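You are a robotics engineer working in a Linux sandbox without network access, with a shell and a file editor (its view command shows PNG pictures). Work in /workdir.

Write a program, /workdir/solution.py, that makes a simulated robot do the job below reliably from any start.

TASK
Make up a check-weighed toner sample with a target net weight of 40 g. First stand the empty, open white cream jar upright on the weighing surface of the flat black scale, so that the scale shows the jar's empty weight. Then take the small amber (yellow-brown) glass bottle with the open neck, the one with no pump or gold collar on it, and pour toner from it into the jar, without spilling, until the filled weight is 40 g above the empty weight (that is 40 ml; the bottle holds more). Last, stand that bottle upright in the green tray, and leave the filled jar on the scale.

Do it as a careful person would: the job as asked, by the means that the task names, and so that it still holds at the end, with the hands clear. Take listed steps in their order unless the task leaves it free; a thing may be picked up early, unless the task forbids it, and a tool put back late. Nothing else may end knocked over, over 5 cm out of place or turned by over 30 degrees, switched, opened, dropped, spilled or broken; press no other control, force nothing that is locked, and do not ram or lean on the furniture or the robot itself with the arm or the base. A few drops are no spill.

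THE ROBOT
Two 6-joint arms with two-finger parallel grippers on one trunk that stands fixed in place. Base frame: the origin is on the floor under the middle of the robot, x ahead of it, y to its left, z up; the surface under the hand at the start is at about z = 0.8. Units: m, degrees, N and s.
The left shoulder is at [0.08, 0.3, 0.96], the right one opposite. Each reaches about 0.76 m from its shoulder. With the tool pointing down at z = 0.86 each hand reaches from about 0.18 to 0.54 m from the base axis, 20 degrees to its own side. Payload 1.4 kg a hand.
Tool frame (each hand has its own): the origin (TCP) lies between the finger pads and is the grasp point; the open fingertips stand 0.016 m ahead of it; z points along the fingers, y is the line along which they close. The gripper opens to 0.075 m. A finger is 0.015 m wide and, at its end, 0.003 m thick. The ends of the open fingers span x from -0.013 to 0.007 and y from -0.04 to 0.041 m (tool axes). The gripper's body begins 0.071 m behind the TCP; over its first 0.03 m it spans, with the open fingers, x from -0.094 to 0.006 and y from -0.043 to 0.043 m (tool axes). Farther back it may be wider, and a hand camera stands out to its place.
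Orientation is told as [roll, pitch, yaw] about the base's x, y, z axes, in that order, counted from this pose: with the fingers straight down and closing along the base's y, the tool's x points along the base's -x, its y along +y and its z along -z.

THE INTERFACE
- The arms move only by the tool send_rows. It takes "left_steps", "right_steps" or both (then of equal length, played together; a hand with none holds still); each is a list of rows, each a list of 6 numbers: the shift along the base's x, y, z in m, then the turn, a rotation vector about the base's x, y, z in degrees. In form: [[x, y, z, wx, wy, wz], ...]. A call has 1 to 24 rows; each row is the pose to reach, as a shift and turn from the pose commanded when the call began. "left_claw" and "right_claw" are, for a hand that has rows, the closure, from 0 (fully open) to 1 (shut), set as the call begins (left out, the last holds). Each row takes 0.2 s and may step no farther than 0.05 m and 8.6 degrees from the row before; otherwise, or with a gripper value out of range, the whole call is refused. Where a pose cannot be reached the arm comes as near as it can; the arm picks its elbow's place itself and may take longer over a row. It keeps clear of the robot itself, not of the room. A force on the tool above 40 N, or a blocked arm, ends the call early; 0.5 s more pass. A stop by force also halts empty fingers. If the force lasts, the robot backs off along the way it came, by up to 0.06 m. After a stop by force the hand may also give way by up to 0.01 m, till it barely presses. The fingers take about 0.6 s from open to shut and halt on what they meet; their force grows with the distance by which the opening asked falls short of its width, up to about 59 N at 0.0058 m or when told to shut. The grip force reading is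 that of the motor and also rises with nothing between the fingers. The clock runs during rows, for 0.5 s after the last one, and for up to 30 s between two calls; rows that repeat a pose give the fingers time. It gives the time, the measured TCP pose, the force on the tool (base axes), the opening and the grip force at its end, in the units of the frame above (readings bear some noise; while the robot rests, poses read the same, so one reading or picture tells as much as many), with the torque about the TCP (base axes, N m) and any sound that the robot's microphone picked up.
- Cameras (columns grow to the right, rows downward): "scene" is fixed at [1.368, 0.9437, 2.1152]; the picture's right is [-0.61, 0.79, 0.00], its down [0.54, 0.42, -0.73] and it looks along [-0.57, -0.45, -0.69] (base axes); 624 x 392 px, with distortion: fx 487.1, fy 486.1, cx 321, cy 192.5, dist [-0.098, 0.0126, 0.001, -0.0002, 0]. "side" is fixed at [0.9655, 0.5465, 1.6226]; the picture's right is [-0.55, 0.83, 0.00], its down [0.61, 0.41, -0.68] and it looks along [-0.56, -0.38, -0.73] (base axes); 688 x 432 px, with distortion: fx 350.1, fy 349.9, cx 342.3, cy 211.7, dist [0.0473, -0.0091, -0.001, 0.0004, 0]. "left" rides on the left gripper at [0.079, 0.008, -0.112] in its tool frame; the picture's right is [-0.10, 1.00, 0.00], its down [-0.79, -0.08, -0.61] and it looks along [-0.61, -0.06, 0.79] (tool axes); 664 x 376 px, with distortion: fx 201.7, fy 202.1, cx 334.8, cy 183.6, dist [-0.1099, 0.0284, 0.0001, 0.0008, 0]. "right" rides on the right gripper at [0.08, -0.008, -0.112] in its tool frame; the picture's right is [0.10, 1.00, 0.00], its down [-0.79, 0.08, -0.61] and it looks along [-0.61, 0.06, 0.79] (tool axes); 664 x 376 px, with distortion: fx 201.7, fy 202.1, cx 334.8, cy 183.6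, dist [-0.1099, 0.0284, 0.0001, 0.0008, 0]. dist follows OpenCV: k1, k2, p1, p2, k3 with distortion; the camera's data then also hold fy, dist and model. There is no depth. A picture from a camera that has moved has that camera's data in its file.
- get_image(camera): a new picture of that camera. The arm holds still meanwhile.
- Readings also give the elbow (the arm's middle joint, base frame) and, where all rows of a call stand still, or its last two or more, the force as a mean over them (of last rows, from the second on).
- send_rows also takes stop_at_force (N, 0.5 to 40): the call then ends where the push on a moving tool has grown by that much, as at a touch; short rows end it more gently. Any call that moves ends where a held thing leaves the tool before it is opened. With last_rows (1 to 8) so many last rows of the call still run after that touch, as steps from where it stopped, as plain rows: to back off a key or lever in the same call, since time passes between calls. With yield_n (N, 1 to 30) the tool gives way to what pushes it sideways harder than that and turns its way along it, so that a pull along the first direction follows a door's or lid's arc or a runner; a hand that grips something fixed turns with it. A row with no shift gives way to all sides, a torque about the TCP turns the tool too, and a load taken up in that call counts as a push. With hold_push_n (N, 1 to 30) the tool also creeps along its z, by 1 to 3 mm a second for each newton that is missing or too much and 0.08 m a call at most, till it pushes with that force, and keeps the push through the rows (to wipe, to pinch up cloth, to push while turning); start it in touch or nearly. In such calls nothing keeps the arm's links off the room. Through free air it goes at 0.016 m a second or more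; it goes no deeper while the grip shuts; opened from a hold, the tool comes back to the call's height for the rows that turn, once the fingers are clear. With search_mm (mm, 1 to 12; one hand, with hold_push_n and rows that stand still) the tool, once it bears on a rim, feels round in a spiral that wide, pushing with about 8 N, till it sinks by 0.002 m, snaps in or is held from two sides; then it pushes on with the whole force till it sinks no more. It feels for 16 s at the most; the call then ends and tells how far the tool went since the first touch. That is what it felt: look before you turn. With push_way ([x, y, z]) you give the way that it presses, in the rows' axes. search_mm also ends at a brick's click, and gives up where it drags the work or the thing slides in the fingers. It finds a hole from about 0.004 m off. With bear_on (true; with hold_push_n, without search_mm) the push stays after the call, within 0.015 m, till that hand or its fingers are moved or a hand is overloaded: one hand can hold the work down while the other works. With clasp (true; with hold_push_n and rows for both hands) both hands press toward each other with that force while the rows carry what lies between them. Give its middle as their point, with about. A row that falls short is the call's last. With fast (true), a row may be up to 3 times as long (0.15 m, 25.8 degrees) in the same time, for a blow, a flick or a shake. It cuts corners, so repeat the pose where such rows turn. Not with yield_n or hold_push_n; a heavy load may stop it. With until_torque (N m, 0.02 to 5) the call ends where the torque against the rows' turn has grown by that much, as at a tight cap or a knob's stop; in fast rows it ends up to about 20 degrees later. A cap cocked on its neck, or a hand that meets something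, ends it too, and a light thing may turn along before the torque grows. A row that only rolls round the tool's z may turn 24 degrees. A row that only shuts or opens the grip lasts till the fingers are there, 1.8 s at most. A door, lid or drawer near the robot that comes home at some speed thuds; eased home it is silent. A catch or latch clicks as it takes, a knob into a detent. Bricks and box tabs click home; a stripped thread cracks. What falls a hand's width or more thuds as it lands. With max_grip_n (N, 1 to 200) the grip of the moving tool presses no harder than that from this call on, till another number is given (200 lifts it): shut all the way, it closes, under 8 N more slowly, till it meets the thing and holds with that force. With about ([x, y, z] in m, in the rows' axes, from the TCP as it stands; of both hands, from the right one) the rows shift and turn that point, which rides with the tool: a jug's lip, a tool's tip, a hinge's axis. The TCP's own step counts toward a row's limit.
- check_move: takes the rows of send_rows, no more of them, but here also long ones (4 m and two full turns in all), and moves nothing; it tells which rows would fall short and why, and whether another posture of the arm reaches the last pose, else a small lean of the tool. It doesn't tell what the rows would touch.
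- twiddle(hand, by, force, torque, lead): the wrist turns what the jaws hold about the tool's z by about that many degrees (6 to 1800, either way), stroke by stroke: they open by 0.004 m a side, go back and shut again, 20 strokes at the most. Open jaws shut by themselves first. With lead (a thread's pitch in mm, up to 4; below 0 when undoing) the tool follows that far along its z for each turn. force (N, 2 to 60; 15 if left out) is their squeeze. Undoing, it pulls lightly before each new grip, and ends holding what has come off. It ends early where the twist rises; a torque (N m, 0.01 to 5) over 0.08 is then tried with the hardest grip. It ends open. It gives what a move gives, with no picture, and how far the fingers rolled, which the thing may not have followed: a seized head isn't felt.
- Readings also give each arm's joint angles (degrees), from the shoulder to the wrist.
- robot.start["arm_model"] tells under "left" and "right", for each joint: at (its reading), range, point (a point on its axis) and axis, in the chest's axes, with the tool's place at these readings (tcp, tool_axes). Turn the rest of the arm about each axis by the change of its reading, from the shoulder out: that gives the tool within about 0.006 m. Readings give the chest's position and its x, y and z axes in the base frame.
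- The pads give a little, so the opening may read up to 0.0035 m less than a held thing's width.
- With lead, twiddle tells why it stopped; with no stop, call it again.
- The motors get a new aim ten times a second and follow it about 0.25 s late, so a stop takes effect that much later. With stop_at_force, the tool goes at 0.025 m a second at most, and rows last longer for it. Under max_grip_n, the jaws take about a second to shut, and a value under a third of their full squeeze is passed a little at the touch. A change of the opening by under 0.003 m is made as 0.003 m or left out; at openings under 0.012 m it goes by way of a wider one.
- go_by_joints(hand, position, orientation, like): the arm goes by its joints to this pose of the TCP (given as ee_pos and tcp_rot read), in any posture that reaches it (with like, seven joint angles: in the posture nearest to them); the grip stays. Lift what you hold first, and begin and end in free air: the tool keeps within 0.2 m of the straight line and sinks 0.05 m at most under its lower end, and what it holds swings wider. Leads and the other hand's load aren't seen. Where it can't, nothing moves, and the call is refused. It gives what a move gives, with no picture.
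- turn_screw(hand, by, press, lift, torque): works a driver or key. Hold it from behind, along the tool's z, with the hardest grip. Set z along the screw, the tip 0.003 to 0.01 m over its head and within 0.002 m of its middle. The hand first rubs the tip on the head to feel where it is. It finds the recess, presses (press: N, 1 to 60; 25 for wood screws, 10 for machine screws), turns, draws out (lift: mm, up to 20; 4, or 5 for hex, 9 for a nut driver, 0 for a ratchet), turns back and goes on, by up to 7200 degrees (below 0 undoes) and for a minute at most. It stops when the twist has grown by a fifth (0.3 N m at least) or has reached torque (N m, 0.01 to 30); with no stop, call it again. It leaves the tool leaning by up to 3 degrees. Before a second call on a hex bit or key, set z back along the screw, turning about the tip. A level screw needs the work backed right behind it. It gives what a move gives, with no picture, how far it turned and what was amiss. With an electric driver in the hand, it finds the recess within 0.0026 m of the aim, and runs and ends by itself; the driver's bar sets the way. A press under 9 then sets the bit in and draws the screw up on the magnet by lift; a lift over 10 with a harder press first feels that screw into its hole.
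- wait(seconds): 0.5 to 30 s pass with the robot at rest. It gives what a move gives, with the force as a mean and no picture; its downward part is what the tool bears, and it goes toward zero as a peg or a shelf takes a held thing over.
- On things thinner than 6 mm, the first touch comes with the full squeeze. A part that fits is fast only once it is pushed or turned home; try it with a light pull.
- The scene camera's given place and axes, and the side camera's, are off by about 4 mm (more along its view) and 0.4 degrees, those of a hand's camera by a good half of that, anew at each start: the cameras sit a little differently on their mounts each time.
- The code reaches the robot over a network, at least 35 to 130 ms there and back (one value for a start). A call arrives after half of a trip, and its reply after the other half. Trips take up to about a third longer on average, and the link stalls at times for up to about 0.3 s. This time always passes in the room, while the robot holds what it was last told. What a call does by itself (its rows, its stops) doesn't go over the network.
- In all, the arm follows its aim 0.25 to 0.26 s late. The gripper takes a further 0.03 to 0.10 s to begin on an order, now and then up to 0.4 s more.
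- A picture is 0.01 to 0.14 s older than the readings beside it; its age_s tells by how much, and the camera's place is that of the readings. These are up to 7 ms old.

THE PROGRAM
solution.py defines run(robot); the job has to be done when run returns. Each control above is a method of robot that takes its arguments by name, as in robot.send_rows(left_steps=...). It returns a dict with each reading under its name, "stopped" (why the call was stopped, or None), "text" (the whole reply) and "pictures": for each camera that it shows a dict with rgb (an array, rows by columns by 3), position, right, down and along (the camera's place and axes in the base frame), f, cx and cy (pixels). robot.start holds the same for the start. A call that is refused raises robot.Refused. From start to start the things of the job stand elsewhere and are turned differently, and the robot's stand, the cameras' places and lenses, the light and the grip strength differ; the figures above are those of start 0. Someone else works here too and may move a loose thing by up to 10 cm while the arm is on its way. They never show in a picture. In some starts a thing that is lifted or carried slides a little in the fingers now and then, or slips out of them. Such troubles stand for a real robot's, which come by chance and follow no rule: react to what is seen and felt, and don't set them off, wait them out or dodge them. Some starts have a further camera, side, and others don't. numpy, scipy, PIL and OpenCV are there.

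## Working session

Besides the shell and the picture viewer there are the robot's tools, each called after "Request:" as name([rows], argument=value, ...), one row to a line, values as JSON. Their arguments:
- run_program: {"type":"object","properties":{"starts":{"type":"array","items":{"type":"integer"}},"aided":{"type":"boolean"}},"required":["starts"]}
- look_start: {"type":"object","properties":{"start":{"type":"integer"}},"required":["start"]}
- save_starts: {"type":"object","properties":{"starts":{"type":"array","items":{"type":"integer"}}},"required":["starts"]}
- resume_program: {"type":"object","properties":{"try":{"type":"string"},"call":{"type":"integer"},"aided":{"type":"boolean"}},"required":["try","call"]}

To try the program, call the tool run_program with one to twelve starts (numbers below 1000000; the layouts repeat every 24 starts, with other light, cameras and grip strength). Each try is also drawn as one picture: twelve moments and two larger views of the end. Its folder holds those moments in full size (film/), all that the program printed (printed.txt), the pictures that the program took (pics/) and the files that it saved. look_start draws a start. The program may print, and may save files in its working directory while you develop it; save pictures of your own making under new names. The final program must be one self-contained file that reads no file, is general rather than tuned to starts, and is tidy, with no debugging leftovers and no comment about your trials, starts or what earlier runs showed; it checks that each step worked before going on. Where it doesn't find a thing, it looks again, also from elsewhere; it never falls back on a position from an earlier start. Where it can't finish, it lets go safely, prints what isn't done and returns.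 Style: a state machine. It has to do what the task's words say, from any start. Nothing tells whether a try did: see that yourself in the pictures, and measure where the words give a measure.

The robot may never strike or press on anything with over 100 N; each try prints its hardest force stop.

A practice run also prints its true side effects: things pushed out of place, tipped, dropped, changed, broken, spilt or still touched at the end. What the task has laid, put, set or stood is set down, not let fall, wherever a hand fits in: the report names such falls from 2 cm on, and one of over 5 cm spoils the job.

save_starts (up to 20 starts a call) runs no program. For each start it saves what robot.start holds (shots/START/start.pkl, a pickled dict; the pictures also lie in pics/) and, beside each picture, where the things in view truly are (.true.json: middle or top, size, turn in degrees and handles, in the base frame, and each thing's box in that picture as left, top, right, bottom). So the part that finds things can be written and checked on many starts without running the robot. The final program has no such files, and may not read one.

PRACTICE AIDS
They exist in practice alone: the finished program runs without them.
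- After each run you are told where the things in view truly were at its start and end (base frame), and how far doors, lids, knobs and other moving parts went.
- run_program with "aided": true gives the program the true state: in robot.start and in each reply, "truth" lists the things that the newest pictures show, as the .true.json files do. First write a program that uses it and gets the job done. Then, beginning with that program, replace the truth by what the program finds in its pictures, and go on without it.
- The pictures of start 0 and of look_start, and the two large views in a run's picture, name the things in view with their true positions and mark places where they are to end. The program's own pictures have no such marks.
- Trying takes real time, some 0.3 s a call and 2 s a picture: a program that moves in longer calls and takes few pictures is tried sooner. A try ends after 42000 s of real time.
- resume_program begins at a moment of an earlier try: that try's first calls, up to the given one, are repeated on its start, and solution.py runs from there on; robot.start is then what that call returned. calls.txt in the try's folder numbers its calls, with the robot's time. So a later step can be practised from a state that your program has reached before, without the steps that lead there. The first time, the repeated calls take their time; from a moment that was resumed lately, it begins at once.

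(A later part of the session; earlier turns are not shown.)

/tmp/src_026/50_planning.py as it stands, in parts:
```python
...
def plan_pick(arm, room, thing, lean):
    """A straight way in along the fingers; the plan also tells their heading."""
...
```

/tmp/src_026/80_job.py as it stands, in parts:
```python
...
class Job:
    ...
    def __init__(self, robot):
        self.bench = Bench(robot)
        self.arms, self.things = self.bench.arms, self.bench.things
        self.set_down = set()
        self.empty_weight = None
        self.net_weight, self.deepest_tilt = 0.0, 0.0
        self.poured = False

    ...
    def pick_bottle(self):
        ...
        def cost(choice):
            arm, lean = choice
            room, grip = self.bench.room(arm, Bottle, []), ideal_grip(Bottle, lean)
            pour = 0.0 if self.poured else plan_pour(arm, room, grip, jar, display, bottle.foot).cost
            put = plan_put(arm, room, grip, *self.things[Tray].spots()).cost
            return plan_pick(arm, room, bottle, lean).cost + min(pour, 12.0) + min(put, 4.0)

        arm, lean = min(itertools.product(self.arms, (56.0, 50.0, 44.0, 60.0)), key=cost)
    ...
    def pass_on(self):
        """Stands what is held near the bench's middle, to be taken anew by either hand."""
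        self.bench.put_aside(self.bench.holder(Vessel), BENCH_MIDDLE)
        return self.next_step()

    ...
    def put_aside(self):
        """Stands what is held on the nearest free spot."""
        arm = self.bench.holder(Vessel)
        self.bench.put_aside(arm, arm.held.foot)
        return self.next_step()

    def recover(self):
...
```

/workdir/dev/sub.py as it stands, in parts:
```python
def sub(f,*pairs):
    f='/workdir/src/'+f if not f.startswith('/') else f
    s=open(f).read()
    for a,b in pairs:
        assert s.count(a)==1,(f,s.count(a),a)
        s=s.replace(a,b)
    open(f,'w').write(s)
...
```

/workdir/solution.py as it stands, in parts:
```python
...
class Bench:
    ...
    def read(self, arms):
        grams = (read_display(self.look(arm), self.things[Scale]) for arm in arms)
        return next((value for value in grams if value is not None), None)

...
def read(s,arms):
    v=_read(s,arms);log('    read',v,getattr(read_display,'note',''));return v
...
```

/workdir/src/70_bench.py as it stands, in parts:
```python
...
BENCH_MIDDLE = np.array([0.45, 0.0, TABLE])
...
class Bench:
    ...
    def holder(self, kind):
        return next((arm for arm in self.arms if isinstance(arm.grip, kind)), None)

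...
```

```bash
cd /workdir; ls runs/028_start222/pics | grep png | sed -n '150,200p' | tr '\n' ' '; cat dev/sh.py; grep -n "35[0-9]\.\|36[0-9]\." runs/028_start222/calls.txt | head -30 | cut -c1-200; tail -20 runs/028_start222/printed.txt | cut -c1-300
```

```text
211_left.png 217_scene.png 218_side.png 221_right.png 224_right.png 233_left.png 252_right.png 257_right.png 261_right.png 264_right.png 267_right.png 271_right.png 274_scene.png 275_side.png 276_left.png 277_right.png 279_right.png 291_right.png 297_left.png 302_left.png 308_left.png 311_left.png 315_left.png 319_left.png 328_scene.png 329_side.png 332_right.png 337_left.png 344_right.png 350_left.png 356_right.png 361_left.png 367_right.png 374_left.png 379_right.png 385_left.png 391_right.png 397_left.png 403_right.png 408_left.png 415_right.png 421_left.png 426_right.png 432_left.png 438_right.png 444_left.png 450_right.png 455_left.png 461_right.png 468_left.png 471_scene.png import sys,glob,cv2,numpy as np
ims=[]
for a in sys.argv[1:]:
    run,ns=a.split(':')
    for n in ns.split(','):
        f=glob.glob(f'/workdir/runs/{run}/pics/{int(n):03d}_*.png')[0]
        im=cv2.resize(cv2.imread(f),(560,318));cv2.putText(im,run+' '+f.split('/')[-1],(2,310),0,.5,(0,255,255));ims.append(im)
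while len(ims)%3:ims.append(0*ims[0])
cv2.imwrite('/workdir/view/a.png',np.vstack([np.hstack(ims[i:i+3]) for i in range(0,len(ims),3)]))
283:283 350.9 s wait
284:284 353.3 s send_rows
285:285 353.4 s get_image
286:286 354.2 s check_move
287:287 356.7 s send_rows
288:288 357.9 s send_rows
289:289 358.0 s check_move
290:290 360.0 s send_rows
291:291 360.1 s check_move
292:292 364.3 s send_rows
293:293 364.4 s get_image
294:294 364.5 s get_image
295:295 364.8 s check_move
296:296 369.6 s send_rows
297:297 369.7 s get_image
791:791 1351.4 s send_rows
792:792 1351.5 s get_image
793:793 1352.0 s check_move
794:794 1356.0 s send_rows
795:795 1356.1 s check_move
796:796 1361.7 s send_rows
797:797 1363.0 s send_rows
798:798 1363.2 s get_image
799:799 1363.6 s check_move
800:800 1369.0 s send_rows
1298:1298 2353.6 s send_rows
1299:1299 2353.7 s check_move
1300:1300 2358.5 s send_rows
1301:1301 2358.6 s get_image
1302:1302 2359.1 s check_move
pick_jar: the jar has slid in the right hand
The empty jar weighs 40 g.
pour: the jar is not seen where it was
pass_on: the bottle slipped out of the left hand
find_things: the bottle was not found
find_things: the bottle was not found
find_things: the bottle was not found
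find_things: the bottle was not found
find_things: the bottle was not found
find_things: the bottle was not found
find_things: the bottle was not found
find_things: the bottle was not found
Not done: pouring 40 g (the jar holds 0 g); standing the bottle in the tray
```

View /workdir/runs/028_start222/film.png

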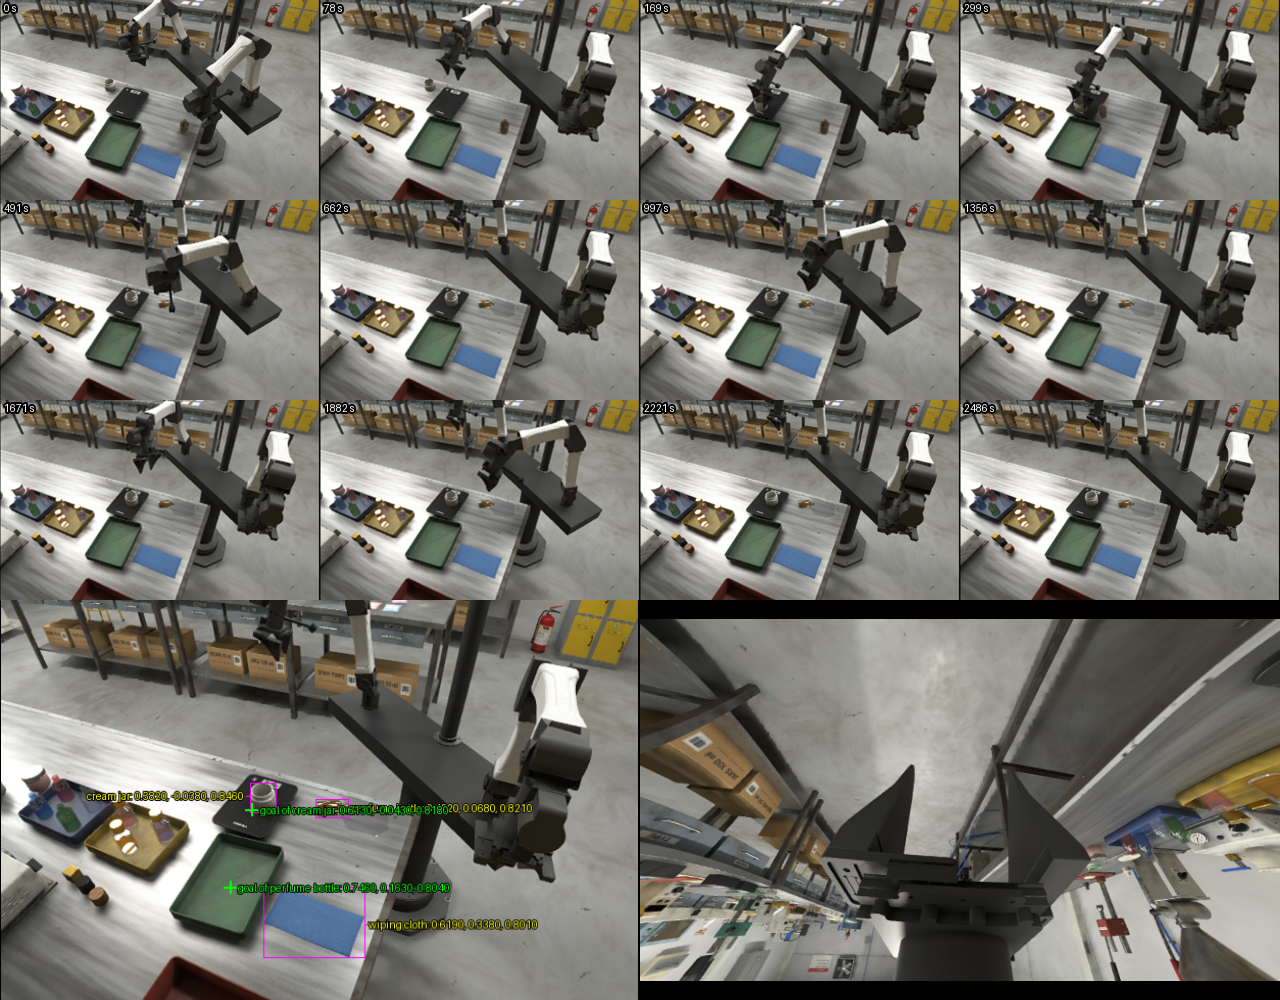

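```bash
cd /workdir; dev/lg 028_start168 'STATE pick_jar' 75; echo ======; dev/lg 028_start184 'STATE place_jar' 60
```

```text
STATE pick_jar 130.9
  plan take the jar left 0.03 (24, 13, 52) [60. 35. 73. 43. 88.  0.]
  refit jar 0.9 1.0 [ 0.9 -3.2 -0.   2.1  0.9]
    track err 29 [-1.9  8.3 -2.1]
  refit jar 0.08 1.0 [-8.1 -5.8  0.   0.4  0.1]
TROUBLE the jar is not seen where it was
STATE recover 145.1
STATE find_things 153.4
  guess jar [ 0.305 -0.225  0.8  ] 0.39
  recognise jar 0.43 [-10. -10.   0.]
  refit jar 0.88 1.0 [ 4.9  3.4 -0.  -0.2 -0. ]
  recognise jar 0.46 [ -5. -10.   0.]
  refit jar 0.88 1.0 [ 0.7  1.6  0.  -0.2  0.1]
  FOUND jar 34 [ 0.3003 -0.2325  0.8   ] -180 [-0.  3. -0.] 0
  scale err [-2.7 -0.5  0. ]
STATE pick_jar 162.0
  plan take the jar left 0.13 (14, 14, 75) [ 54.  45.  60.  49.  57. -45.]
  refit jar 0.79 1.0 [-4.3 -6.6 -0.   3.2  0. ]
    track err 35 [ 3.9  9.1 -3.2]
  refit jar 0.81 1.0 [-0.2  0.4  0.   5.1  0.4]
    track err 36 [ 4.1  8.7 -5.1]
  refit jar 0.69 1.0 [ 0.1  0.3 -0.   7.   0.4]
    track err 37 [ 4.   8.5 -7. ]
  refit jar 0.73 1.0 [ 1.5  3.2 -0.   7.   0. ]
    track err 38 [ 2.5  5.3 -7. ]
  refit jar 0.41 1.0 [ 2.   2.3 -0.1  6.6  0.4]
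    track err 39 [ 0.6  3.  -6.6]
  refit jar 0.36 1.0 [ 1.3 -0.  -0.   6.3  0.3]
TROUBLE the jar is not seen where it was
STATE recover 190.2
STATE find_things 201.1
  guess jar [ 0.305 -0.225  0.8  ] 0.39
  recognise jar 0.42 [-10. -10.   0.]
  refit jar 0.92 1.0 [ 5.1  3.5 -0.  -0.   0. ]
  recognise jar 0.39 [ -5. -10.   0.]
  refit jar 0.88 1.0 [ 0.6  1.9  0.  -0.1  0.2]
  FOUND jar 44 [ 0.3003 -0.2323  0.8   ] -180 [-0.  2. -0.] 0
  scale err [-2.7 -0.5  0. ]
STATE pick_jar 209.7
  plan take the jar left 0.02 (53, 15, 157) [ 65.  23. 106.   2.  87.   0.]
  refit jar 0.5 1.0 [-0.6 -6.5 -0.1  5.2  0.3]
TROUBLE the jar is not seen where it was
STATE recover 221.1
STATE find_things 228.9
  guess jar [ 0.305 -0.225  0.8  ] 0.4
  recognise jar 0.43 [-10. -10.   0.]
  refit jar 0.92 1.0 [ 5.2  3.3 -0.  -0.1 -0. ]
  recognise jar 0.38 [ -5. -10.   0.]
  refit jar 0.9 1.0 [ 0.8  1.7  0.  -0.3  0.2]
  FOUND jar 49 [ 0.3005 -0.2325  0.8   ] -180 [-0.  3. -0.] 0
  scale err [-2.7 -0.5  0. ]
STATE pick_jar 237.5
  plan take the jar right 0.09 (21, 14, 145) [-15. -25. 142.  48.  52. -58.]
  refit jar 0.94 1.0 [ 1.   0.4  0.  -0.   0.1]
    track err 50 [-1.4  2.1  0. ]
  refit jar 0.85 1.0 [ 0.1  0.5 -0.   0.8  0.1]
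    track err 51 [-1.5  1.6 -0.8]
  refit jar 0.77 1.0 [-0.4  0.7 -0.   0.2  0.1]
    track err 52 [-1.1  0.9 -0.2]
  refit jar 0.69 1.0 [-0.4 -0.4 -0.   0.4  0.1]
    track err 53 [-0.7  1.3 -0.4]
  refit jar 0.59 1.0 [-0.  -0.1 -0.   0.3 -0. ]
    track err 54 [-0.7  1.4 -0.3]
  off centre [0.0002 0.0008 0.0003]
    held err 55 [-2.  1.  0.] 1 1.4
  slide [ 0.  0. -0.]
STATE place_jar 256.1
  plan put right 0.33 (13, 10, 134) [50. 48. 65. 22. 87.  1.]
  carry [ 0.301 -0.231  0.855] [ 0.373 -0.018  0.864] [0.44  0.18  0.873] 0.873 8
    held err 58 [-1. -1. -1.] 7 8.0
    held err 59 [-1. -1. -1.] 7 8.0
  confirm scale [0. 4. 0.] 0.6 0.6
    held err 60 [-0. -1. -1.] 7 7.6
  slide [0. 0. 1.]
  refit jar 0.96 1.0 [1.3 1.4 0.  0.7 0.4]
======
STATE place_jar 175.0
  plan put right 1.01 (3, 10, 45) [32. 55. 59.  4. 89. -1.]
  carry [ 0.716 -0.22   0.857] [ 0.676 -0.075  0.865] [0.639 0.06  0.873] 0.873 8
    held err 39 [-2. -1. -2.] 8 7.7
    held err 40 [-2. -1. -2.] 8 7.7
  confirm scale [-5.  5.  0.] 0.71 0.71
    held err 41 [-2. -1. -2.] 8 8.0
  slide [ 0.  0. -1.]
  refit jar 0.83 1.0 [-2.  -1.3 -0.   2.8  0.2]
    track err 42 [-0.1  0.6 -2.8]
STATE weigh_empty 194.8
SHOVED [0.0757 0.0212 0.    ]
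STATE pick_bottle 204.2
  plan take the bottle left 0.21 (17, 11, 15) [-34. -18. 145.  43.  38. -81.]
  refit bottle 0.68 1.0 [-6.8 -3.5  0.1 -4.4 -1.2]
    tint 0.97
    track err 48 [ 1.2 -1.7  4.4]
  refit bottle 0.6 1.0 [ 4.  -4.1 -0.  -5.9 -0.8]
    tint 0.95
    track err 49 [-2.8  2.3  5.9]
  refit bottle 0.49 1.0 [ 1.6 -1.4  0.  -5.3 -0.5]
    tint 0.94
    track err 50 [-4.4  3.8  5.3]
  refit bottle 0.56 1.0 [ 0.6 -0.2  0.  -3.7 -0.3]
    tint 0.93
    track err 51 [-5.1  4.   3.7]
  refit bottle 0.52 1.0 [ 0.1  1.4  0.  -3.2 -0.2]
    tint 0.9
    track err 52 [-5.2  2.5  3.2]
  off centre [-0.0006  0.0006 -0.0017]
    held err 53 [-5.  2.  3.] 2 1.6
  slide [ 2.  0. -1.]
STATE pour 232.8
  plan pour [ 64.      0.    -30.      0.007] left 1.98 (10, 3, 78) [28. 53. 46. 56. 89. 74.]
  plan beside left 1.23 (17, 25, 86) [ 46.  55.  55.  33. 140.  44.]
  carry [0.339 0.252 0.852] [0.433 0.074 0.855] [ 0.543 -0.041  0.853] 0.856 0
    held err 54 [-3.  0. -4.] 3 1.5
  slide [0. 0. 1.]
  carry [ 0.543 -0.041  0.853] [ 0.53  -0.057  0.876] [ 0.532 -0.027  0.901] 0.901 58
    held err 57 [-3. -1.  2.] 57 56.9
    held err 58 [-3. -1.  2.] 57 56.9
  confirm scale [ 0. -0.  0.] 0.83 0.83
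    held err 59 [-3. -1.  2.] 57 56.9
    held err 60 [-4. -1.  2.] 57 56.9
  lacks H 0.27 0.67 0.69
    held err 61 [-4. -1.  2.] 57 56.9
    held err 62 [-4. -1.  2.] 57 56.9
  refit jar 0.21 0.5 [ 14.7 -15.4   0.1   0.4  -0.6]
    held err 63 [-4. -1.  2.] 57 56.9
  refit jar 0.31 0.27 [16.5  3.1  0.   1.1 -0.1]
TROUBLE the jar is not seen where it was
STATE recover 252.1
STATE find_things 258.2
  guess jar [0.645 0.055 0.818] 0.6
    held err 66 [-4. -1.  2.] 57 56.9
  recognise jar -0.0 [-495. -805.  -18.]
    held err 67 [-4. -1.  2.] 57 56.9
  recognise jar -0.0 [-495. -805.  -18.]
    held err 68 [-4. -1.  2.] 57 56.9
  recognise jar 0.5 [0. 0. 0.]
```

```bash
cd /workdir; cat src/60_finding.py src/30_things.py
```

```text
# ----------------------------------------------------------------------------
# Finding things in pictures
# ----------------------------------------------------------------------------

YAWS = np.arange(-180.0, 0.0, 5.0)
KERNEL = CELL * np.stack([*np.mgrid[-40:41, -40:41], np.zeros((81, 81))], -1)


def is_seen(picture, thing, fit):
    """Whether a fit has found the thing. Rounded edges look soft from close by. Glass has faint
    edges, so the bottle is also told by its tint, wherever what lies behind it is not amber too."""
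    if fit.visible < 0.35:
        return False
    if not isinstance(thing, Bottle):
        return fit.support > np.interp(length(thing.foot - picture.position), [0.15, 0.25], [0.36, 0.5])
    outline = thing.outline(picture.position)
    pixels, normals = outline.seen_in(picture)
    reach = 0.0035 / picture.pixel_size(thing.foot) * normals
    inside, behind = picture.sample("amber", np.array([pixels - reach, pixels + reach]), 1.4)
    tint = np.where(behind < 0.28, np.tanh((inside - behind) / 0.1), 0.3)[picture.shows(outline.points)]
    log('    tint', tint.mean().round(2))  #DEV
    is_seen.tint = tint.mean()  #DEV
    return tint.mean() * fit.support > 0.24


def refit(picture, thing):
    """Where a standing thing appears to be in a picture, or None.
    Its edges may all show about half a pixel inside or outside the true outline."""
    def model(values):
        outline = thing.slid(*values[:4]).outline(picture.position, thing)
        outline.points += values[4] * outline.outward
        return picture, outline

    sigma = [0.007, 0.007, 1.5, 0.002, 0.5 * picture.pixel_size(thing.foot)]
    fit = fit_outline(model, sigma, thing.PLANES, softness=1.3)
    log('  refit', thing.NAME, round(fit.support, 2), round(fit.visible, 2), (fit.values * [1e3, 1e3, 1, 1e3, 1e3]).round(1))  #DEV
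    found = thing.slid(*fit.values[:4])
    return found if is_seen(picture, found, fit) else None


def slide_of(picture, vessel):
    """How far a held vessel appears to have slid between the fingers, in its own axes."""
    slides = np.stack(combinations(np.linspace(-0.02, 0.014, 18), np.linspace(-0.0012, 0.0012, 5),
                                   np.linspace(-0.03, 0.012, 43)), 1)
    outline = vessel.outline(picture.position)
    pixels = picture.project(outline.points + apply(vessel.axes, slides)[:, None])
    steps = edge_steps(picture, "light", pixels, outline.seen_in(picture)[1], 0.7)
    score = np.tanh(outline.signed(steps) / 0.09).sum(1) - length(slides * [700.0, 0.0, 200.0])
    return slides[score.argmax()] * [1.0, 0.0, 1.0]


def laid_flat(picture, name, points):
    """One of a picture's planes laid over the map, and where the picture shows the map."""
    return picture.sample(name, picture.project(points), 1.0), picture.shows(points).astype(np.float32)


def correlate(plane, kernel):
    return cv2.filter2D(plane, -1, kernel.astype(np.float32), borderType=cv2.BORDER_CONSTANT)


def scale_evidence(picture, ground):
    """The edges of a dark slab of the scale's size, with a light window toward the robot."""
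    light, shown = laid_flat(picture, "light", ground + 0.8 * Scale.HEIGHT * UP)
    slope = np.array(np.gradient(cv2.GaussianBlur(light, (0, 0), 1.0)))
    planes = [*(shown * slope / (np.hypot(*slope) + 0.012)), shown]
    layers = []
    for yaw in YAWS:
        edges, kernel = Scale(np.zeros(3), turn(2, yaw)).outline(UP), np.zeros(KERNEL.shape)
        x, y, _ = np.round(edges.points / CELL).astype(int).T + len(KERNEL) // 2
        np.add.at(kernel, (x, y), (edges.polarity[:, None] * edges.outward - 0.4 * UP) / len(x))
        layers.append(sum(correlate(plane, kernel[..., i]) for i, plane in enumerate(planes)))
    return np.array(layers)


def tray_evidence(picture, ground):
    """A green patch of the tray's size."""
    green, shown = laid_flat(picture, "green", ground + Tray.HEIGHT / 2 * UP)
    plane = shown * (np.clip(green / 0.08 - 0.7, 0.0, 1.0) - 0.5)
    layers = []
    for yaw in YAWS:
        outside = block_distance(KERNEL @ turn(2, yaw), Tray.SIZE, 0.016, 1.0)
        kernel = np.clip(0.5 - outside / 0.06, 0.0, 1.0)
        layers.append(correlate(plane, kernel / kernel.sum()))
    return np.array(layers)


def jar_evidence(picture, ground):
    """A light, colourless rim round a darker mouth."""
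    top, ways, ridge, green = ground + Jar.HEIGHT * UP, toward(np.arange(0, 360, 20)), 0.0, 0.0
    for way in ways:
        pixels = np.array([picture.project(top + radius * way) for radius in (0.021, 0.0285, 0.037)])
        mouth, rim, beyond = picture.sample("light", pixels, 1.0)
        ridge += np.tanh((rim - mouth) / 0.04) + 0.3 * np.tanh((rim - beyond) / 0.04)
        ridge -= picture.sample("vivid", pixels[1], 1.0)
        green += picture.sample("green", pixels[1], 1.0)
    return [picture.shows(top) * np.maximum((ridge - 6 * np.maximum(green, 0.0)) / len(ways) - 0.6, -0.25)]


def bottle_evidence(picture, ground):
    """A body and neck that are more amber than what lies beside them, but not gold, red or green."""
    aside, score = unit(np.cross(UP, picture.position - ground)), 0.0
    for height, radius in ((0.012, 0.032), (0.03, 0.032), (0.05, 0.032), (0.075, 0.024)):
        pixels = picture.project(ground + height * UP + np.multiply.outer([0.0, -radius, radius], aside))
        amber, green = [picture.sample(name, pixels, 1.4) for name in ("amber", "green")]
        off_hue = np.abs(green[0] + 0.55 * amber[0] - 0.8 * np.maximum(green[1:].min(0), 0.0))
        score += np.tanh((amber[0] - np.maximum(amber[1:].max(0), 0.0)) / 0.2)
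        score -= 3 * np.maximum(amber[0] - 0.6, 0.0) + 4 * np.maximum(off_hue - 0.08, 0.0)
    return [picture.shows(ground + 0.03 * UP) * np.maximum(score / 4 - 0.45, -0.25)]


EVIDENCE = {Scale: scale_evidence, Tray: tray_evidence, Jar: jar_evidence, Bottle: bottle_evidence}


class Search:
    """Sums up what pictures say for and against each place and yaw of a thing.
    A place that no picture has shown stays near 0, and so comes up when nothing better is left."""

    def __init__(self, kind, ground, expected):
        self.kind, self.ground = kind, ground
        reach = length(np.abs(ground[..., :2]) - [0.06, 0.3])
        self.score = np.where(reach < 0.72 + np.max(kind.SIZE) / 2, -0.3 * length(ground - expected), -np.inf)[None]

    def add(self, picture):
        evidence = np.array(EVIDENCE[self.kind](picture, self.ground), np.float32)
        nearby = np.array([cv2.dilate(layer, np.ones((7, 7))) for layer in evidence])
        steepness = np.clip(unit(picture.position - self.ground)[..., 2] / 0.2 - 1.5, 0.0, 1.0)
        self.score = self.score + steepness * (evidence + nearby) / 2

    def best(self):
        layer, *cell = np.unravel_index(self.score.argmax(), self.score.shape)
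        return self.kind(self.ground[tuple(cell)], turn(2, YAWS[layer]))

    def score_near(self, thing):
        return self.score[:, length(self.ground - thing.foot) < 0.02].max()

    def doubt(self, thing):
        self.score = self.score - 0.4 * np.exp(-(length(self.ground - thing.foot) / 0.06) ** 4)


def recognise(picture, guess, ground):
    """The thing, if a close picture shows it near the guess."""
    kind = type(guess)
    evidence = np.array(EVIDENCE[kind](picture, ground)) * (length(ground - guess.foot) < 0.07)
    layer, *cell = np.unravel_index(evidence.argmax(), evidence.shape)
    log('  recognise', kind.NAME, round(float(evidence.max()), 2), ((ground[tuple(cell)] - guess.foot) * 1e3).round())  #DEV
    return kind(ground[tuple(cell)], turn(2, YAWS[layer])) if evidence.max() > 0.1 else None


def clutter_map(pictures, things):
    """Each cell's distance from the nearest place where something unknown may stand:
    one over which the pictures show neither the bare, grey bench nor a known thing."""
    probes, bare, shown = MAP + 0.03 * UP, 0.0, 0.0
    for picture in pictures:
        pixels, visible = picture.project(probes), picture.shows(probes)
        plain = (picture.sample("vivid", pixels, 1.0) < 0.2) & (picture.sample("light", pixels, 1.0) > 0.62)
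        for point in np.linspace(probes, probes - 0.05 * unit(picture.position - probes), 4):
            for thing in things:
                plain |= thing.covers(point, 0.008) & (point[..., 2] < thing.foot[2] + thing.HEIGHT + 0.005)
        bare, shown = bare + (plain & visible), shown + visible
    cluttered = bare <= 0.3 * shown
    for thing in things:
        cluttered &= ~thing.covers(MAP, 0.015)
    cluttered = cv2.morphologyEx(cluttered.astype(np.uint8), cv2.MORPH_OPEN, np.ones((3, 3)))
    return CELL * cv2.distanceTransform(1 - cluttered, cv2.DIST_L2, 5)


# ----------------------------------------------------------------------------
# The shapes of the things of the job
# ----------------------------------------------------------------------------

TABLE = 0.8


def rounded_rectangle(width, depth, radius, spacing):
    """Points round a rectangle with rounded corners, and their outward normals."""
    points, normals = [], []
    for quarter, (across, along) in enumerate([(width, depth), (depth, width)] * 2):
        R = turn(2, 90 * quarter)
        count = round((along - 2 * radius) / spacing)
        for share in (np.arange(count) + 0.5) / count - 0.5:
            points.append(R @ [across / 2, (along - 2 * radius) * share, 0])
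            normals.append(R[:, 0])
        for way in toward([15, 45, 75]) if radius > spacing / 2 else []:
            points.append(R @ ([across / 2 - radius, along / 2 - radius, 0] + radius * way))
            normals.append(R @ way)
    return np.array(points), np.array(normals)


def ring_of_spheres(radius, z, size):
    """Spheres (x, y, z, radius) that fill out a round body's edge at one height."""
    return [(*((radius - size) * way + z * UP), size) for way in toward(np.arange(0, 360, 45))]


def block_distance(points, size, corner, top, wall=None):
    """Distance from an upright block with rounded corners, or from its wall alone."""
    flat = np.abs(points[..., :2]) - (np.asarray(size) / 2 - corner)
    side = length(np.maximum(flat, 0)) + np.minimum(flat.max(-1), 0) - corner
    if wall is not None:
        side = np.abs(side + wall / 2) - wall / 2
    return prism_distance(side, points[..., 2] - top)


def prism_distance(side, above):
    outside = np.hypot(np.maximum(side, 0), np.maximum(above, 0))
    return outside + np.minimum(np.maximum(side, above), 0)


class Thing:
    """Where a thing is, or a stack of places where it may be: its foot's middle and its axes."""

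    PLANES = ("light",)

    def __init__(self, foot, axes=np.eye(3)):
        self.foot, self.axes = np.asarray(foot, float), axes

    @property
    def pose(self):
        return self.foot, self.axes

    def at(self, local):
        return self.foot + apply(self.axes, local)

    def local(self, point):
        return (point - self.foot) @ self.axes

    def slid(self, dx, dy, yaw=0.0, dz=0.0):
        return type(self)(self.foot + [dx, dy, dz], turn(2, yaw) @ self.axes)

    def seen_from(self, position, R):
        """The thing in the frame of a tool at this pose."""
        return type(self)((self.foot - position) @ R, R.T @ self.axes)

    def carried_by(self, position, R):
        """The thing, given in the tool's frame, when the tool is at this pose."""
        return type(self)(position + R @ self.foot, R @ self.axes)

    def tool_for(self, foot, axes):
        """The tool's pose that brings the thing, given in the tool's frame, to a place."""
        R = axes @ self.axes.T
        return foot - R @ self.foot, R

    @property
    def tilt(self):
        return np.degrees(np.arccos(np.clip(self.axes[..., 2, 2], -1.0, 1.0)))

    def covers(self, points, margin=0.0):
        """Whether points lie over or under the thing, widened by a margin."""
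        return block_distance(self.local(points), self.SIZE, self.RADIUS, 1.0) < margin

    def outline(self, eye, like=None):
        """The edges that an eye sees of the thing, or the same ones as it sees of one close by."""
        points, tangents, outward, polarity = self.edges((like or self).local(eye))
        return Outline(self.at(points), tangents @ self.axes.T, outward @ self.axes.T, polarity)


class Stand(Thing):
    """The robot's own plate, mast and shoulders."""

    def distance(self, points):
        shoulders = np.abs(points - [0.06, 0.0, 0.0]) - [0.0, 0.3, 0.0]
        return np.minimum.reduce([
            block_distance(points - [0.04, 0.0, 0.0], [0.25, 0.87], 0.0, 0.865),
            block_distance(points - [-0.05, 0.0, 0.0], 0.08, 0.04, 2.0),
            block_distance(shoulders, 0.13, 0.065, 1.01)])


class Display(Thing):
    SIZE = np.array([0.061, 0.025])
    FRAME = rounded_rectangle(*SIZE, 0.001, 0.004)
    TEXT = rounded_rectangle(0.044, 0.016, 0.001, 0.008)[0]

    def edges(self, eye):
        points, outward = self.FRAME
        return points, np.cross(UP, outward), outward, -np.ones(len(points))


class Scale(Thing):
    """Its x runs along the display's text, its y from the display to the pan."""

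    NAME = "scale"
    SIZE, RADIUS, HEIGHT, FLOOR = np.array([0.17, 0.22]), 0.02, 0.018, 0.018
    PAN, PAN_SIZE = np.array([0.0, 0.018, HEIGHT]), np.array([0.146, 0.14])
    DISPLAY = np.array([0.0, -0.086, 0.0184])
    RIM = rounded_rectangle(0.1685, 0.2187, RADIUS, 0.008)

    @property
    def display(self):
        return Display(self.at(self.DISPLAY), self.axes)

    def edges(self, eye):
        rim, out = self.RIM
        far = ((eye - rim) * out).sum(1) < 0
        points = np.r_[rim[far] + 0.0166 * UP, Display.FRAME[0] + self.DISPLAY]
        outward = np.r_[out[far], Display.FRAME[1]]
        polarity = np.where(np.arange(len(points)) < far.sum(), 1, -1)
        return points, np.cross(UP, outward), outward, polarity

    def distance(self, points):
        return block_distance(self.local(points), self.SIZE, self.RADIUS, self.HEIGHT + 0.003)

    def spots(self):
        """The pan's middle, or a little nearer to the robot where that is far away, and its cost."""
        middle = self.at(self.PAN)
        nearer = -np.clip(length(middle[:2]) - 0.52, 0.0, 0.042) * toward(heading_of(middle))
        return self.at([self.PAN + np.clip(nearer @ self.axes, -0.03, 0.03)]), np.zeros(1)

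    def carries(self, jar):
        off = np.abs(self.local(jar.foot) - self.PAN)
        return off[2] < 0.005 and (off[:2] < self.PAN_SIZE / 2 - 0.025).all()


class Tray(Thing):
    NAME, PLANES = "tray", ("green",)
    SIZE, RADIUS, HEIGHT, FLOOR = np.array([0.24, 0.18]), 0.016, 0.035, 0.004
    RIM = rounded_rectangle(*SIZE, RADIUS, 0.012)
    BOTTOM = rounded_rectangle(*(SIZE - 0.012), RADIUS, 0.012)

    def edges(self, eye):
        (rim, rim_out), (bottom, bottom_out) = self.RIM, self.BOTTOM
        far = ((eye - rim) * rim_out).sum(1) < 0.15 * eye[2]
        near = ((eye - bottom) * bottom_out).sum(1) > 0.25 * eye[2]
        points = np.r_[rim[far] + (self.HEIGHT - 0.001) * UP, bottom[near] + 0.001 * UP]
        outward = np.r_[rim_out[far], bottom_out[near]]
        return points, np.cross(UP, outward), outward, -np.ones(len(points))

    def distance(self, points):
        return block_distance(self.local(points), self.SIZE, self.RADIUS, self.HEIGHT, wall=0.008)

    def spots(self):
        """Places on the floor, well inside the wall, and their costs."""
        u, v = combinations(np.linspace(-1, 1, 11), np.linspace(-1, 1, 7))
        spots = np.stack([0.075 * u, 0.045 * v, np.full(len(u), self.FLOOR)], 1)
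        return self.at(spots), 0.3 * np.maximum(u ** 4, v ** 4) + 0.02 * (u ** 2 + v ** 2)

    def carries(self, bottle):
        return self.covers(bottle.foot, -0.02)


class Vessel(Thing):
    """A round thing. SIDES are stretches of its wall (radius and height of both ends, number
    of points); ARCS are half circles (radius, height, 1 on the eye's side or -1 beyond,
    polarity, number of points); those with a polarity lie inside the silhouette and show from above."""

    def edges(self, eye):
        facing, reach = heading_of(eye), max(length(eye[:2]), 1e-3)
        parts = []
        for r0, z0, r1, z1, count in self.SIDES:
            share = ((np.arange(count) + 0.5) / count)[:, None]
            grazing = (r0 + (r1 - r0) / (z1 - z0) * (eye[2] - z0)) / reach
            for side in (-1, 1) if abs(grazing) < 0.8 else ():
                way = toward(np.full(count, facing + side * math.degrees(math.acos(grazing))))
                along = (r1 - r0) * way + (z1 - z0) * UP
                parts.append((r0 * way + z0 * UP + share * along, unit(along), way, np.zeros(count)))
        for radius, z, side, polarity, count in self.ARCS:
            if polarity and eye[2] < z + 0.12 * reach:
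                continue
            flip = 1.0 if eye[2] > z else -1.0
            way = side * flip * toward(facing + np.linspace(-60, 60, count))
            outward = way + (UP if z > self.HEIGHT / 2 else -UP) * (polarity == 0)
            parts.append((radius * way + z * UP, np.cross(UP, way), outward, np.full(count, polarity)))
        return [np.concatenate(column) for column in zip(*parts)]

    def distance(self, points):
        points = self.local(points)
        off_axis = length(points[..., :2])
        return np.min([prism_distance(off_axis - r, points[..., 2] - z) for r, z in self.STEPS], 0)


class Jar(Vessel):
    NAME = "jar"
    SIZE, RADIUS, HEIGHT = 0.068, 0.034, 0.056
    GRIP_HEIGHT, GRIP_FORCE = 0.027, 35
    STEPS = [(RADIUS, 0.041), (0.03, HEIGHT)]
    SIDES = [(RADIUS, 0.004, RADIUS, 0.038, 6), (0.03, 0.047, 0.03, HEIGHT, 2)]
    ARCS = [(0.033, 0.002, 1, 0, 7), (0.0335, 0.039, 1, -1, 7), (0.0265, HEIGHT, 1, 1, 9),
            (0.03, HEIGHT, -1, 0, 9)]
    SPHERES = np.array(ring_of_spheres(0.035, 0.01, 0.012) + ring_of_spheres(0.034, 0.04, 0.016))


class Bottle(Vessel):
    NAME, PLANES = "bottle", ("light", "amber")
    SIZE, RADIUS, HEIGHT, MOUTH = 0.044, 0.022, 0.088, 0.008
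    GRIP_HEIGHT, GRIP_FORCE = 0.034, 50
    STEPS = [(RADIUS, 0.061), (0.016, 0.068), (0.01, HEIGHT)]
    SIDES = [(RADIUS, 0.004, RADIUS, 0.058, 8), (RADIUS, 0.059, 0.0095, 0.073, 4),
             (0.0093, 0.074, 0.0093, HEIGHT, 4), (0.0197, 0.006, 0.0197, 0.056, 6)]
    ARCS = [(0.0215, 0.0003, 1, 0, 7), (0.0197, 0.0045, 1, 0, 7), (0.0093, HEIGHT, -1, 0, 5)]
    SPHERES = np.array(ring_of_spheres(0.023, 0.005, 0.006) + ring_of_spheres(RADIUS, 0.055, 0.008)
                       + [(0, 0, z, 0.022) for z in (0.022, 0.035, 0.048)] + [(0, 0, 0.08, 0.012)])
```

```bash
cd /workdir/dev; cat sub.py; cat fkall; cat final.sh; cat > /tmp/e1.py <<'EOF'
from sub import sub
sub('80_job.py',
("""        self.set_down = set()
""","""        self.set_down, self.passed_on = set(), collections.Counter()
"""),
("""            return plan_pick(arm, room, bottle, lean).cost + min(pour, 12.0) + min(put, 4.0)
""","""            return plan_pick(arm, room, bottle, lean).cost + min(pour, 12.0) + min(put, 4.0) + self.passed_on[arm]
"""),
("""        self.bench.put_aside(self.bench.holder(Vessel), BENCH_MIDDLE)
""","""        arm = self.bench.holder(Vessel)
        self.passed_on[arm] += 1
        self.bench.put_aside(arm, BENCH_MIDDLE)
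"""))
EOF
PYTHONPATH=. python /tmp/e1.py; time ./fkall 2>&1 | tail -30
```

```text
def sub(f,*pairs):
    f='/workdir/src/'+f if not f.startswith('/') else f
    s=open(f).read()
    for a,b in pairs:
        assert s.count(a)==1,(f,s.count(a),a)
        s=s.replace(a,b)
    open(f,'w').write(s)
def between(f,a,b,new):
    f='/workdir/src/'+f if not f.startswith('/') else f
    s=open(f).read();i=s.index(a);j=s.index(b,i+1) if b else len(s)
    open(f,'w').write(s[:i]+new+s[j:])
#!/bin/bash
cd /workdir/dev; seq 0 23 | xargs -P2 -I{} sh -c 'python fake.py {} > /tmp/fk{}.out 2>&1'; for i in $(seq 0 23); do echo $(grep -v -E 'weighs|Done' /tmp/fk$i.out | tail -3) $(sed -n '/STATE pick_bottle/,/STATE check/p' /tmp/fk$i/log.txt | grep -E 'plan (take|put|pour|view)|lacks|carry' | sed -E 's/ *plan //; s/\[[-0-9. ]*\]$//; s/take the //; s/(l)eft|(r)ight/\1\2/; s/carry.*\] /c/; s/(lacks 0....)[0-9]*/\1/; s/lacks H//'); done
#!/bin/bash
cd /workdir; cat src/*.py | grep -v '#DEV$' > solution.py; python -m py_compile solution.py && rm -rf __pycache__
0 sim 249.7 cpu 12 bottle l 0.21 (25, 11, 28) pour [260. 0. 10. 0.] l 0.08 (16, 7, 102) c0.855 0 c0.894 58 view r 2.93 (48, 24, 29) 0.32 0.67 0.77 c0.894 58 put l 0.01 (14, 15, 65) c0.864 0
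1 sim 263.9 cpu 12 bottle l 0.1 (41, 11, 96) pour [232. 0. 10. 0.] l 0.21 (11, 7, 74) c0.855 0 c0.894 58 view r 2.66 (10, 23, 44) 0.32 0.82 1.0 c0.894 58 put l 0.24 (9, 15, 52) c0.868 8
2 sim 269.9 cpu 12 bottle l 0.1 (25, 11, 35) pour [240. 0. 10. 0.] l 0.24 (14, 7, 73) c0.855 0 c0.894 58 view r 1.83 (42, 25, 38) 0.21 0.54 0.92 c0.894 58 put l 0.08 (13, 15, 64) c0.864 0
3 sim 244.9 cpu 12 bottle l 0.1 (16, 11, 30) pour [248. 0. 10. 0.] l 0.28 (18, 7, 98) c0.855 0 c0.894 58 view r 2.04 (47, 24, 40) 0.27 0.65 0.81 c0.894 58 put l 0.17 (14, 15, 69) c0.866 0
4 sim 295.5 cpu 12 bottle l 0.11 (17, 11, 28) pour [240. 0. 10. 0.] l 0.3 (17, 7, 86) c0.855 0 c0.894 58 view r 2.91 (29, 25, 27) 0.32 0.77 0.71 c0.894 58 put l 0.01 (13, 15, 64) c0.864 0
5 sim 257.3 cpu 12 bottle r 0.1 (33, 11, 80) pour [280. 0. 0. 0.] r 0.04 (13, 7, 81) c0.855 0 c0.894 58 view l 1.24 (19, 33, 38) 0.24 0.7 1.0 c0.894 58 put r 0.14 (11, 15, 29) c0.865 8
6 sim 254.9 cpu 12 bottle l 0.1 (14, 11, 26) pour [228. 0. 40. 0.014] l 3.5 (4, 3, 25) c0.855 0 c0.908 58 view r 1.09 (16, 28, 78) 0.21 0.77 1.0 c0.908 58 put l 0.01 (15, 15, 20) c0.864 0
7 sim 273.7 cpu 13 bottle r 0.08 (29, 22, 82) pour [288. 0. 0. 0.] r 0.2 (14, 7, 61) c0.855 0 c0.894 58 view l 1.01 (58, 30, 34) 0.24 0.89 0.81 c0.894 58 put r 0.0 (14, 17, 62) c0.87 0
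8 sim 293.3 cpu 13 bottle r 0.0 (31, 22, 40) pour [292. 0. 0. 0.] r 0.01 (14, 7, 60) c0.855 0 c0.894 58 view l 1.07 (42, 35, 71) 0.27 0.8 0.77 c0.894 58 put r 0.01 (14, 18, 66) c0.87 0
9 sim 287.5 cpu 13 bottle l 0.25 (33, 11, 15) pour [244. 0. 10. 0.] l 0.26 (13, 7, 62) c0.864 0 c0.894 58 view r 1.96 (44, 33, 114) 0.32 0.72 0.88 c0.894 58 put l 0.01 (16, 15, 68) c0.864 0
10 sim 257.5 cpu 12 bottle r 0.0 (22, 22, 36) pour [284. 0. 0. 0.] r 0.11 (12, 7, 17) c0.855 0 c0.894 58 view l 1.36 (50, 29, 35) 0.24 0.61 1.0 c0.894 58 put r 0.01 (18, 18, 41) c0.865 0
11 sim 263.5 cpu 13 bottle l 0.1 (21, 11, 44) pour [244. -0.5 10. 0. ] l 0.34 (11, 7, 77) c0.855 0 c0.894 58 view r 2.33 (26, 30, 27) 0.32 0.77 1.0 c0.894 58 put l 0.01 (13, 15, 64) c0.864 0
12 sim 258.5 cpu 12 bottle r 0.1 (50, 11, 58) pour [284. 0. 0. 0.] r 0.0 (12, 7, 93) c0.855 0 c0.894 58 view l 1.38 (32, 29, 50) 0.24 0.67 1.0 c0.894 58 put r 0.3 (11, 13, 27) c0.865 8
13 sim 280.7 cpu 14 bottle r 0.1 (41, 11, 28) pour [296. 0. 10. 0.] r 0.04 (16, 7, 94) c0.858 0 c0.894 58 view l 1.46 (49, 25, 36) route lacks 0.008 0.27 0.8 0.71 route lacks 0.004 c0.894 58 put r 0.35 (11, 14, 23) c0.922 0
14 sim 246.9 cpu 11 bottle l 0.1 (43, 11, 97) pour [244. 0. 10. 0.] l 0.19 (15, 7, 87) c0.855 0 c0.894 58 view r 2.13 (52, 26, 169) 0.21 0.66 0.58 c0.894 58 put l 0.01 (13, 15, 66) c0.864 0
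15 sim 252.7 cpu 12 bottle l 0.12 (16, 11, 19) pour [236. 0. 10. 0.] l 0.63 (9, 7, 67) c0.855 0 c0.894 58 view r 2.32 (10, 26, 44) 0.32 0.82 0.94 c0.894 58 put l 0.03 (10, 15, 61) c0.864 0
16 sim 265.3 cpu 12 bottle l 1.46 (18, 11, -10) pour [248. 0. 30. 0.007] l 1.68 (12, 4, 46) c0.855 0 c0.901 58 view r 1.43 (13, 33, 79) 0.21 0.65 0.77 c0.901 58 put l 0.04 (13, 15, 22) c0.864 0
17 sim 285.3 cpu 12 bottle l 0.21 (16, 11, 18) pour [240. 0. 10. 0.] l 0.46 (15, 7, 78) c0.856 0 c0.894 58 view r 1.96 (25, 28, 39) 0.32 0.78 1.0 c0.894 58 put l 0.0 (33, 15, 83) c0.864 0
18 sim 293.1 cpu 12 bottle l 0.14 (17, 11, 27) pour [244. 0. 10. 0.] l 0.31 (15, 7, 91) c0.855 0 c0.894 58 view r 2.43 (24, 23, 39) 0.32 0.78 0.75 c0.894 58 put l 0.0 (13, 15, 78) c0.864 0
19 sim 267.3 cpu 13 bottle l 0.1 (22, 11, 27) pour [ 68. 0. -30. 0.007] l 2.02 (5, 4, 55) c0.977 0 c0.916 58 view r 1.55 (52, 33, 63) 0.24 0.66 0.88 c0.915 58 put l 0.18 (10, 15, 17) c0.891 0
20 sim 258.9 cpu 13 bottle r 0.11 (21, 11, 42) pour [300. 0. 10. 0.] r 0.05 (12, 7, 89) c0.855 0 c0.894 58 view l 1.35 (35, 32, 36) 0.27 0.69 0.79 c0.894 58 put r 0.2 (10, 15, 18) c0.898 0
21 sim 252.9 cpu 11 bottle r 0.1 (18, 11, 63) pour [264. 0. 10. 0.] r 0.05 (14, 7, 120) c0.855 0 c0.894 58 view l 1.34 (16, 31, 42) 0.21 0.65 1.0 c0.894 58 put r 0.37 (8, 12, 40) c0.879 8
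22 sim 272.1 cpu 12 bottle r 1.24 (11, 11, -6) pour [292. 0. 10. 0.] r 0.07 (10, 7, 84) c0.855 0 c0.894 58 view l 0.89 (57, 26, 101) 0.18 0.77 1.0 route lacks 0.008 c0.894 58 put r 0.13 (10, 13, 19) c0.908 0
23 sim 255.3 cpu 11 bottle l 0.1 (30, 11, 64) pour [256. 0. 10. 0.] l 0.19 (19, 7, 97) c0.855 0 c0.894 58 view r 2.59 (12, 24, 31) 0.32 0.77 1.0 c0.894 58 put l 0.01 (12, 15, 62) c0.864 0
real	2m32.858s
user	4m57.372s
sys	0m4.124s
```

```bash
cd /workdir; dev/final.sh; wc -l solution.py; awk 'length>120' solution.py | wc -l; grep -n -E "log\(|open\(|truth|DEV|pickle|SHOV" solution.py; diff /tmp/solution_026.py solution.py; head -40 solution.py
```

```text
1918 solution.py
0
1495c1495,1496
<         """Makes sure that the held vessel has not slid between the fingers, or else notes how far it has."""
---
>         """Notes how far the held vessel has slid between the fingers. A slight slide along
>         its axis is followed bit by bit, as one picture may mislead; a larger one is trouble."""
1497,1498c1498,1500
<         if length(slide) > 0.0065:
<             arm.grip = type(arm.grip)(arm.grip.at(slide), arm.grip.axes)
---
>         slight = length(slide) < 0.0065
>         arm.grip = type(arm.grip)(arm.grip.at(0.4 * slide[2] * UP if slight else slide), arm.grip.axes)
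>         if not slight:
1606c1608
<         self.set_down = set()
---
>         self.set_down, self.passed_on = set(), collections.Counter()
1746c1748
<             return plan_pick(arm, room, bottle, lean).cost + min(pour, 12.0) + min(put, 4.0)
---
>             return plan_pick(arm, room, bottle, lean).cost + min(pour, 12.0) + min(put, 4.0) + self.passed_on[arm]
1836c1838,1840
<         self.bench.put_aside(self.bench.holder(Vessel), BENCH_MIDDLE)
---
>         arm = self.bench.holder(Vessel)
>         self.passed_on[arm] += 1
>         self.bench.put_aside(arm, BENCH_MIDDLE)
import collections
import contextlib
import functools
import itertools
import math

import cv2
import numpy as np
from scipy.spatial.distance import cdist
from scipy.spatial.transform import Rotation

HANDS = ("left", "right")
UP = np.array([0.0, 0.0, 1.0])

# ----------------------------------------------------------------------------
# Rotations and arm kinematics (m, degrees; everything takes stacked arrays)
# ----------------------------------------------------------------------------

FINGERS_DOWN = np.diag([-1.0, 1.0, -1.0])
JOINT_MIN = np.array([-148.0, -88.0, 2.0, -88.0, 2.0, -118.0])
JOINT_MAX = np.array([173.0, 118.0, 175.0, 88.0, 178.0, 118.0])
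SHOULDER_OFFSET = 0.02
UPPER_ARM = 0.264
FOREARM = np.array([-0.06, 0.0, 0.245])
WRIST_LINK = 0.074
WRIST_TO_TCP = np.array([0.044, 0.0, 0.1663])
ELBOW_PLAY = math.radians(8.0)


def turn(axis, degrees):
    """Rotation about the x (0), y (1) or z (2) axis."""
    angle = np.radians(np.asarray(degrees, float))
    i, j = (axis + 1) % 3, (axis + 2) % 3
    R = np.zeros(angle.shape + (3, 3))
    R[..., axis, axis] = 1.0
    R[..., i, i] = R[..., j, j] = np.cos(angle)
    R[..., j, i] = np.sin(angle)
    R[..., i, j] = -np.sin(angle)
    return R
```

```bash
cd /workdir; head -3 src/10_geometry.py; python - <<'EOF'
f='src/10_geometry.py'
s=open(f).read()
doc='''"""Makes up a check-weighed toner sample: stands the empty jar on the scale, pours from the
amber bottle until the display shows 40 g more, and stands the bottle in the green tray.

The state machine, Job, is at the end of the file; what comes before it are its senses and skills.
"""

'''
if not s.startswith('"""'):
    open(f,'w').write(doc+s)
EOF
dev/final.sh; head -12 solution.py; md5sum solution.py; cd dev; python fake.py 3 | tail -3
```

```text
import collections
import contextlib
import functools
"""Makes up a check-weighed toner sample: stands the empty jar on the scale, pours from the
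amber bottle until the display shows 40 g more, and stands the bottle in the green tray.

The state machine, Job, is at the end of the file; what comes before it are its senses and skills.
"""

import collections
import contextlib
import functools
import itertools
import math

aac76fab15851439541e36ab23858e8d  solution.py
The empty jar weighs 40 g.
Done: the jar on the scale holds 41 g, and the bottle stands in the tray.
3 sim 244.9 cpu 10
```

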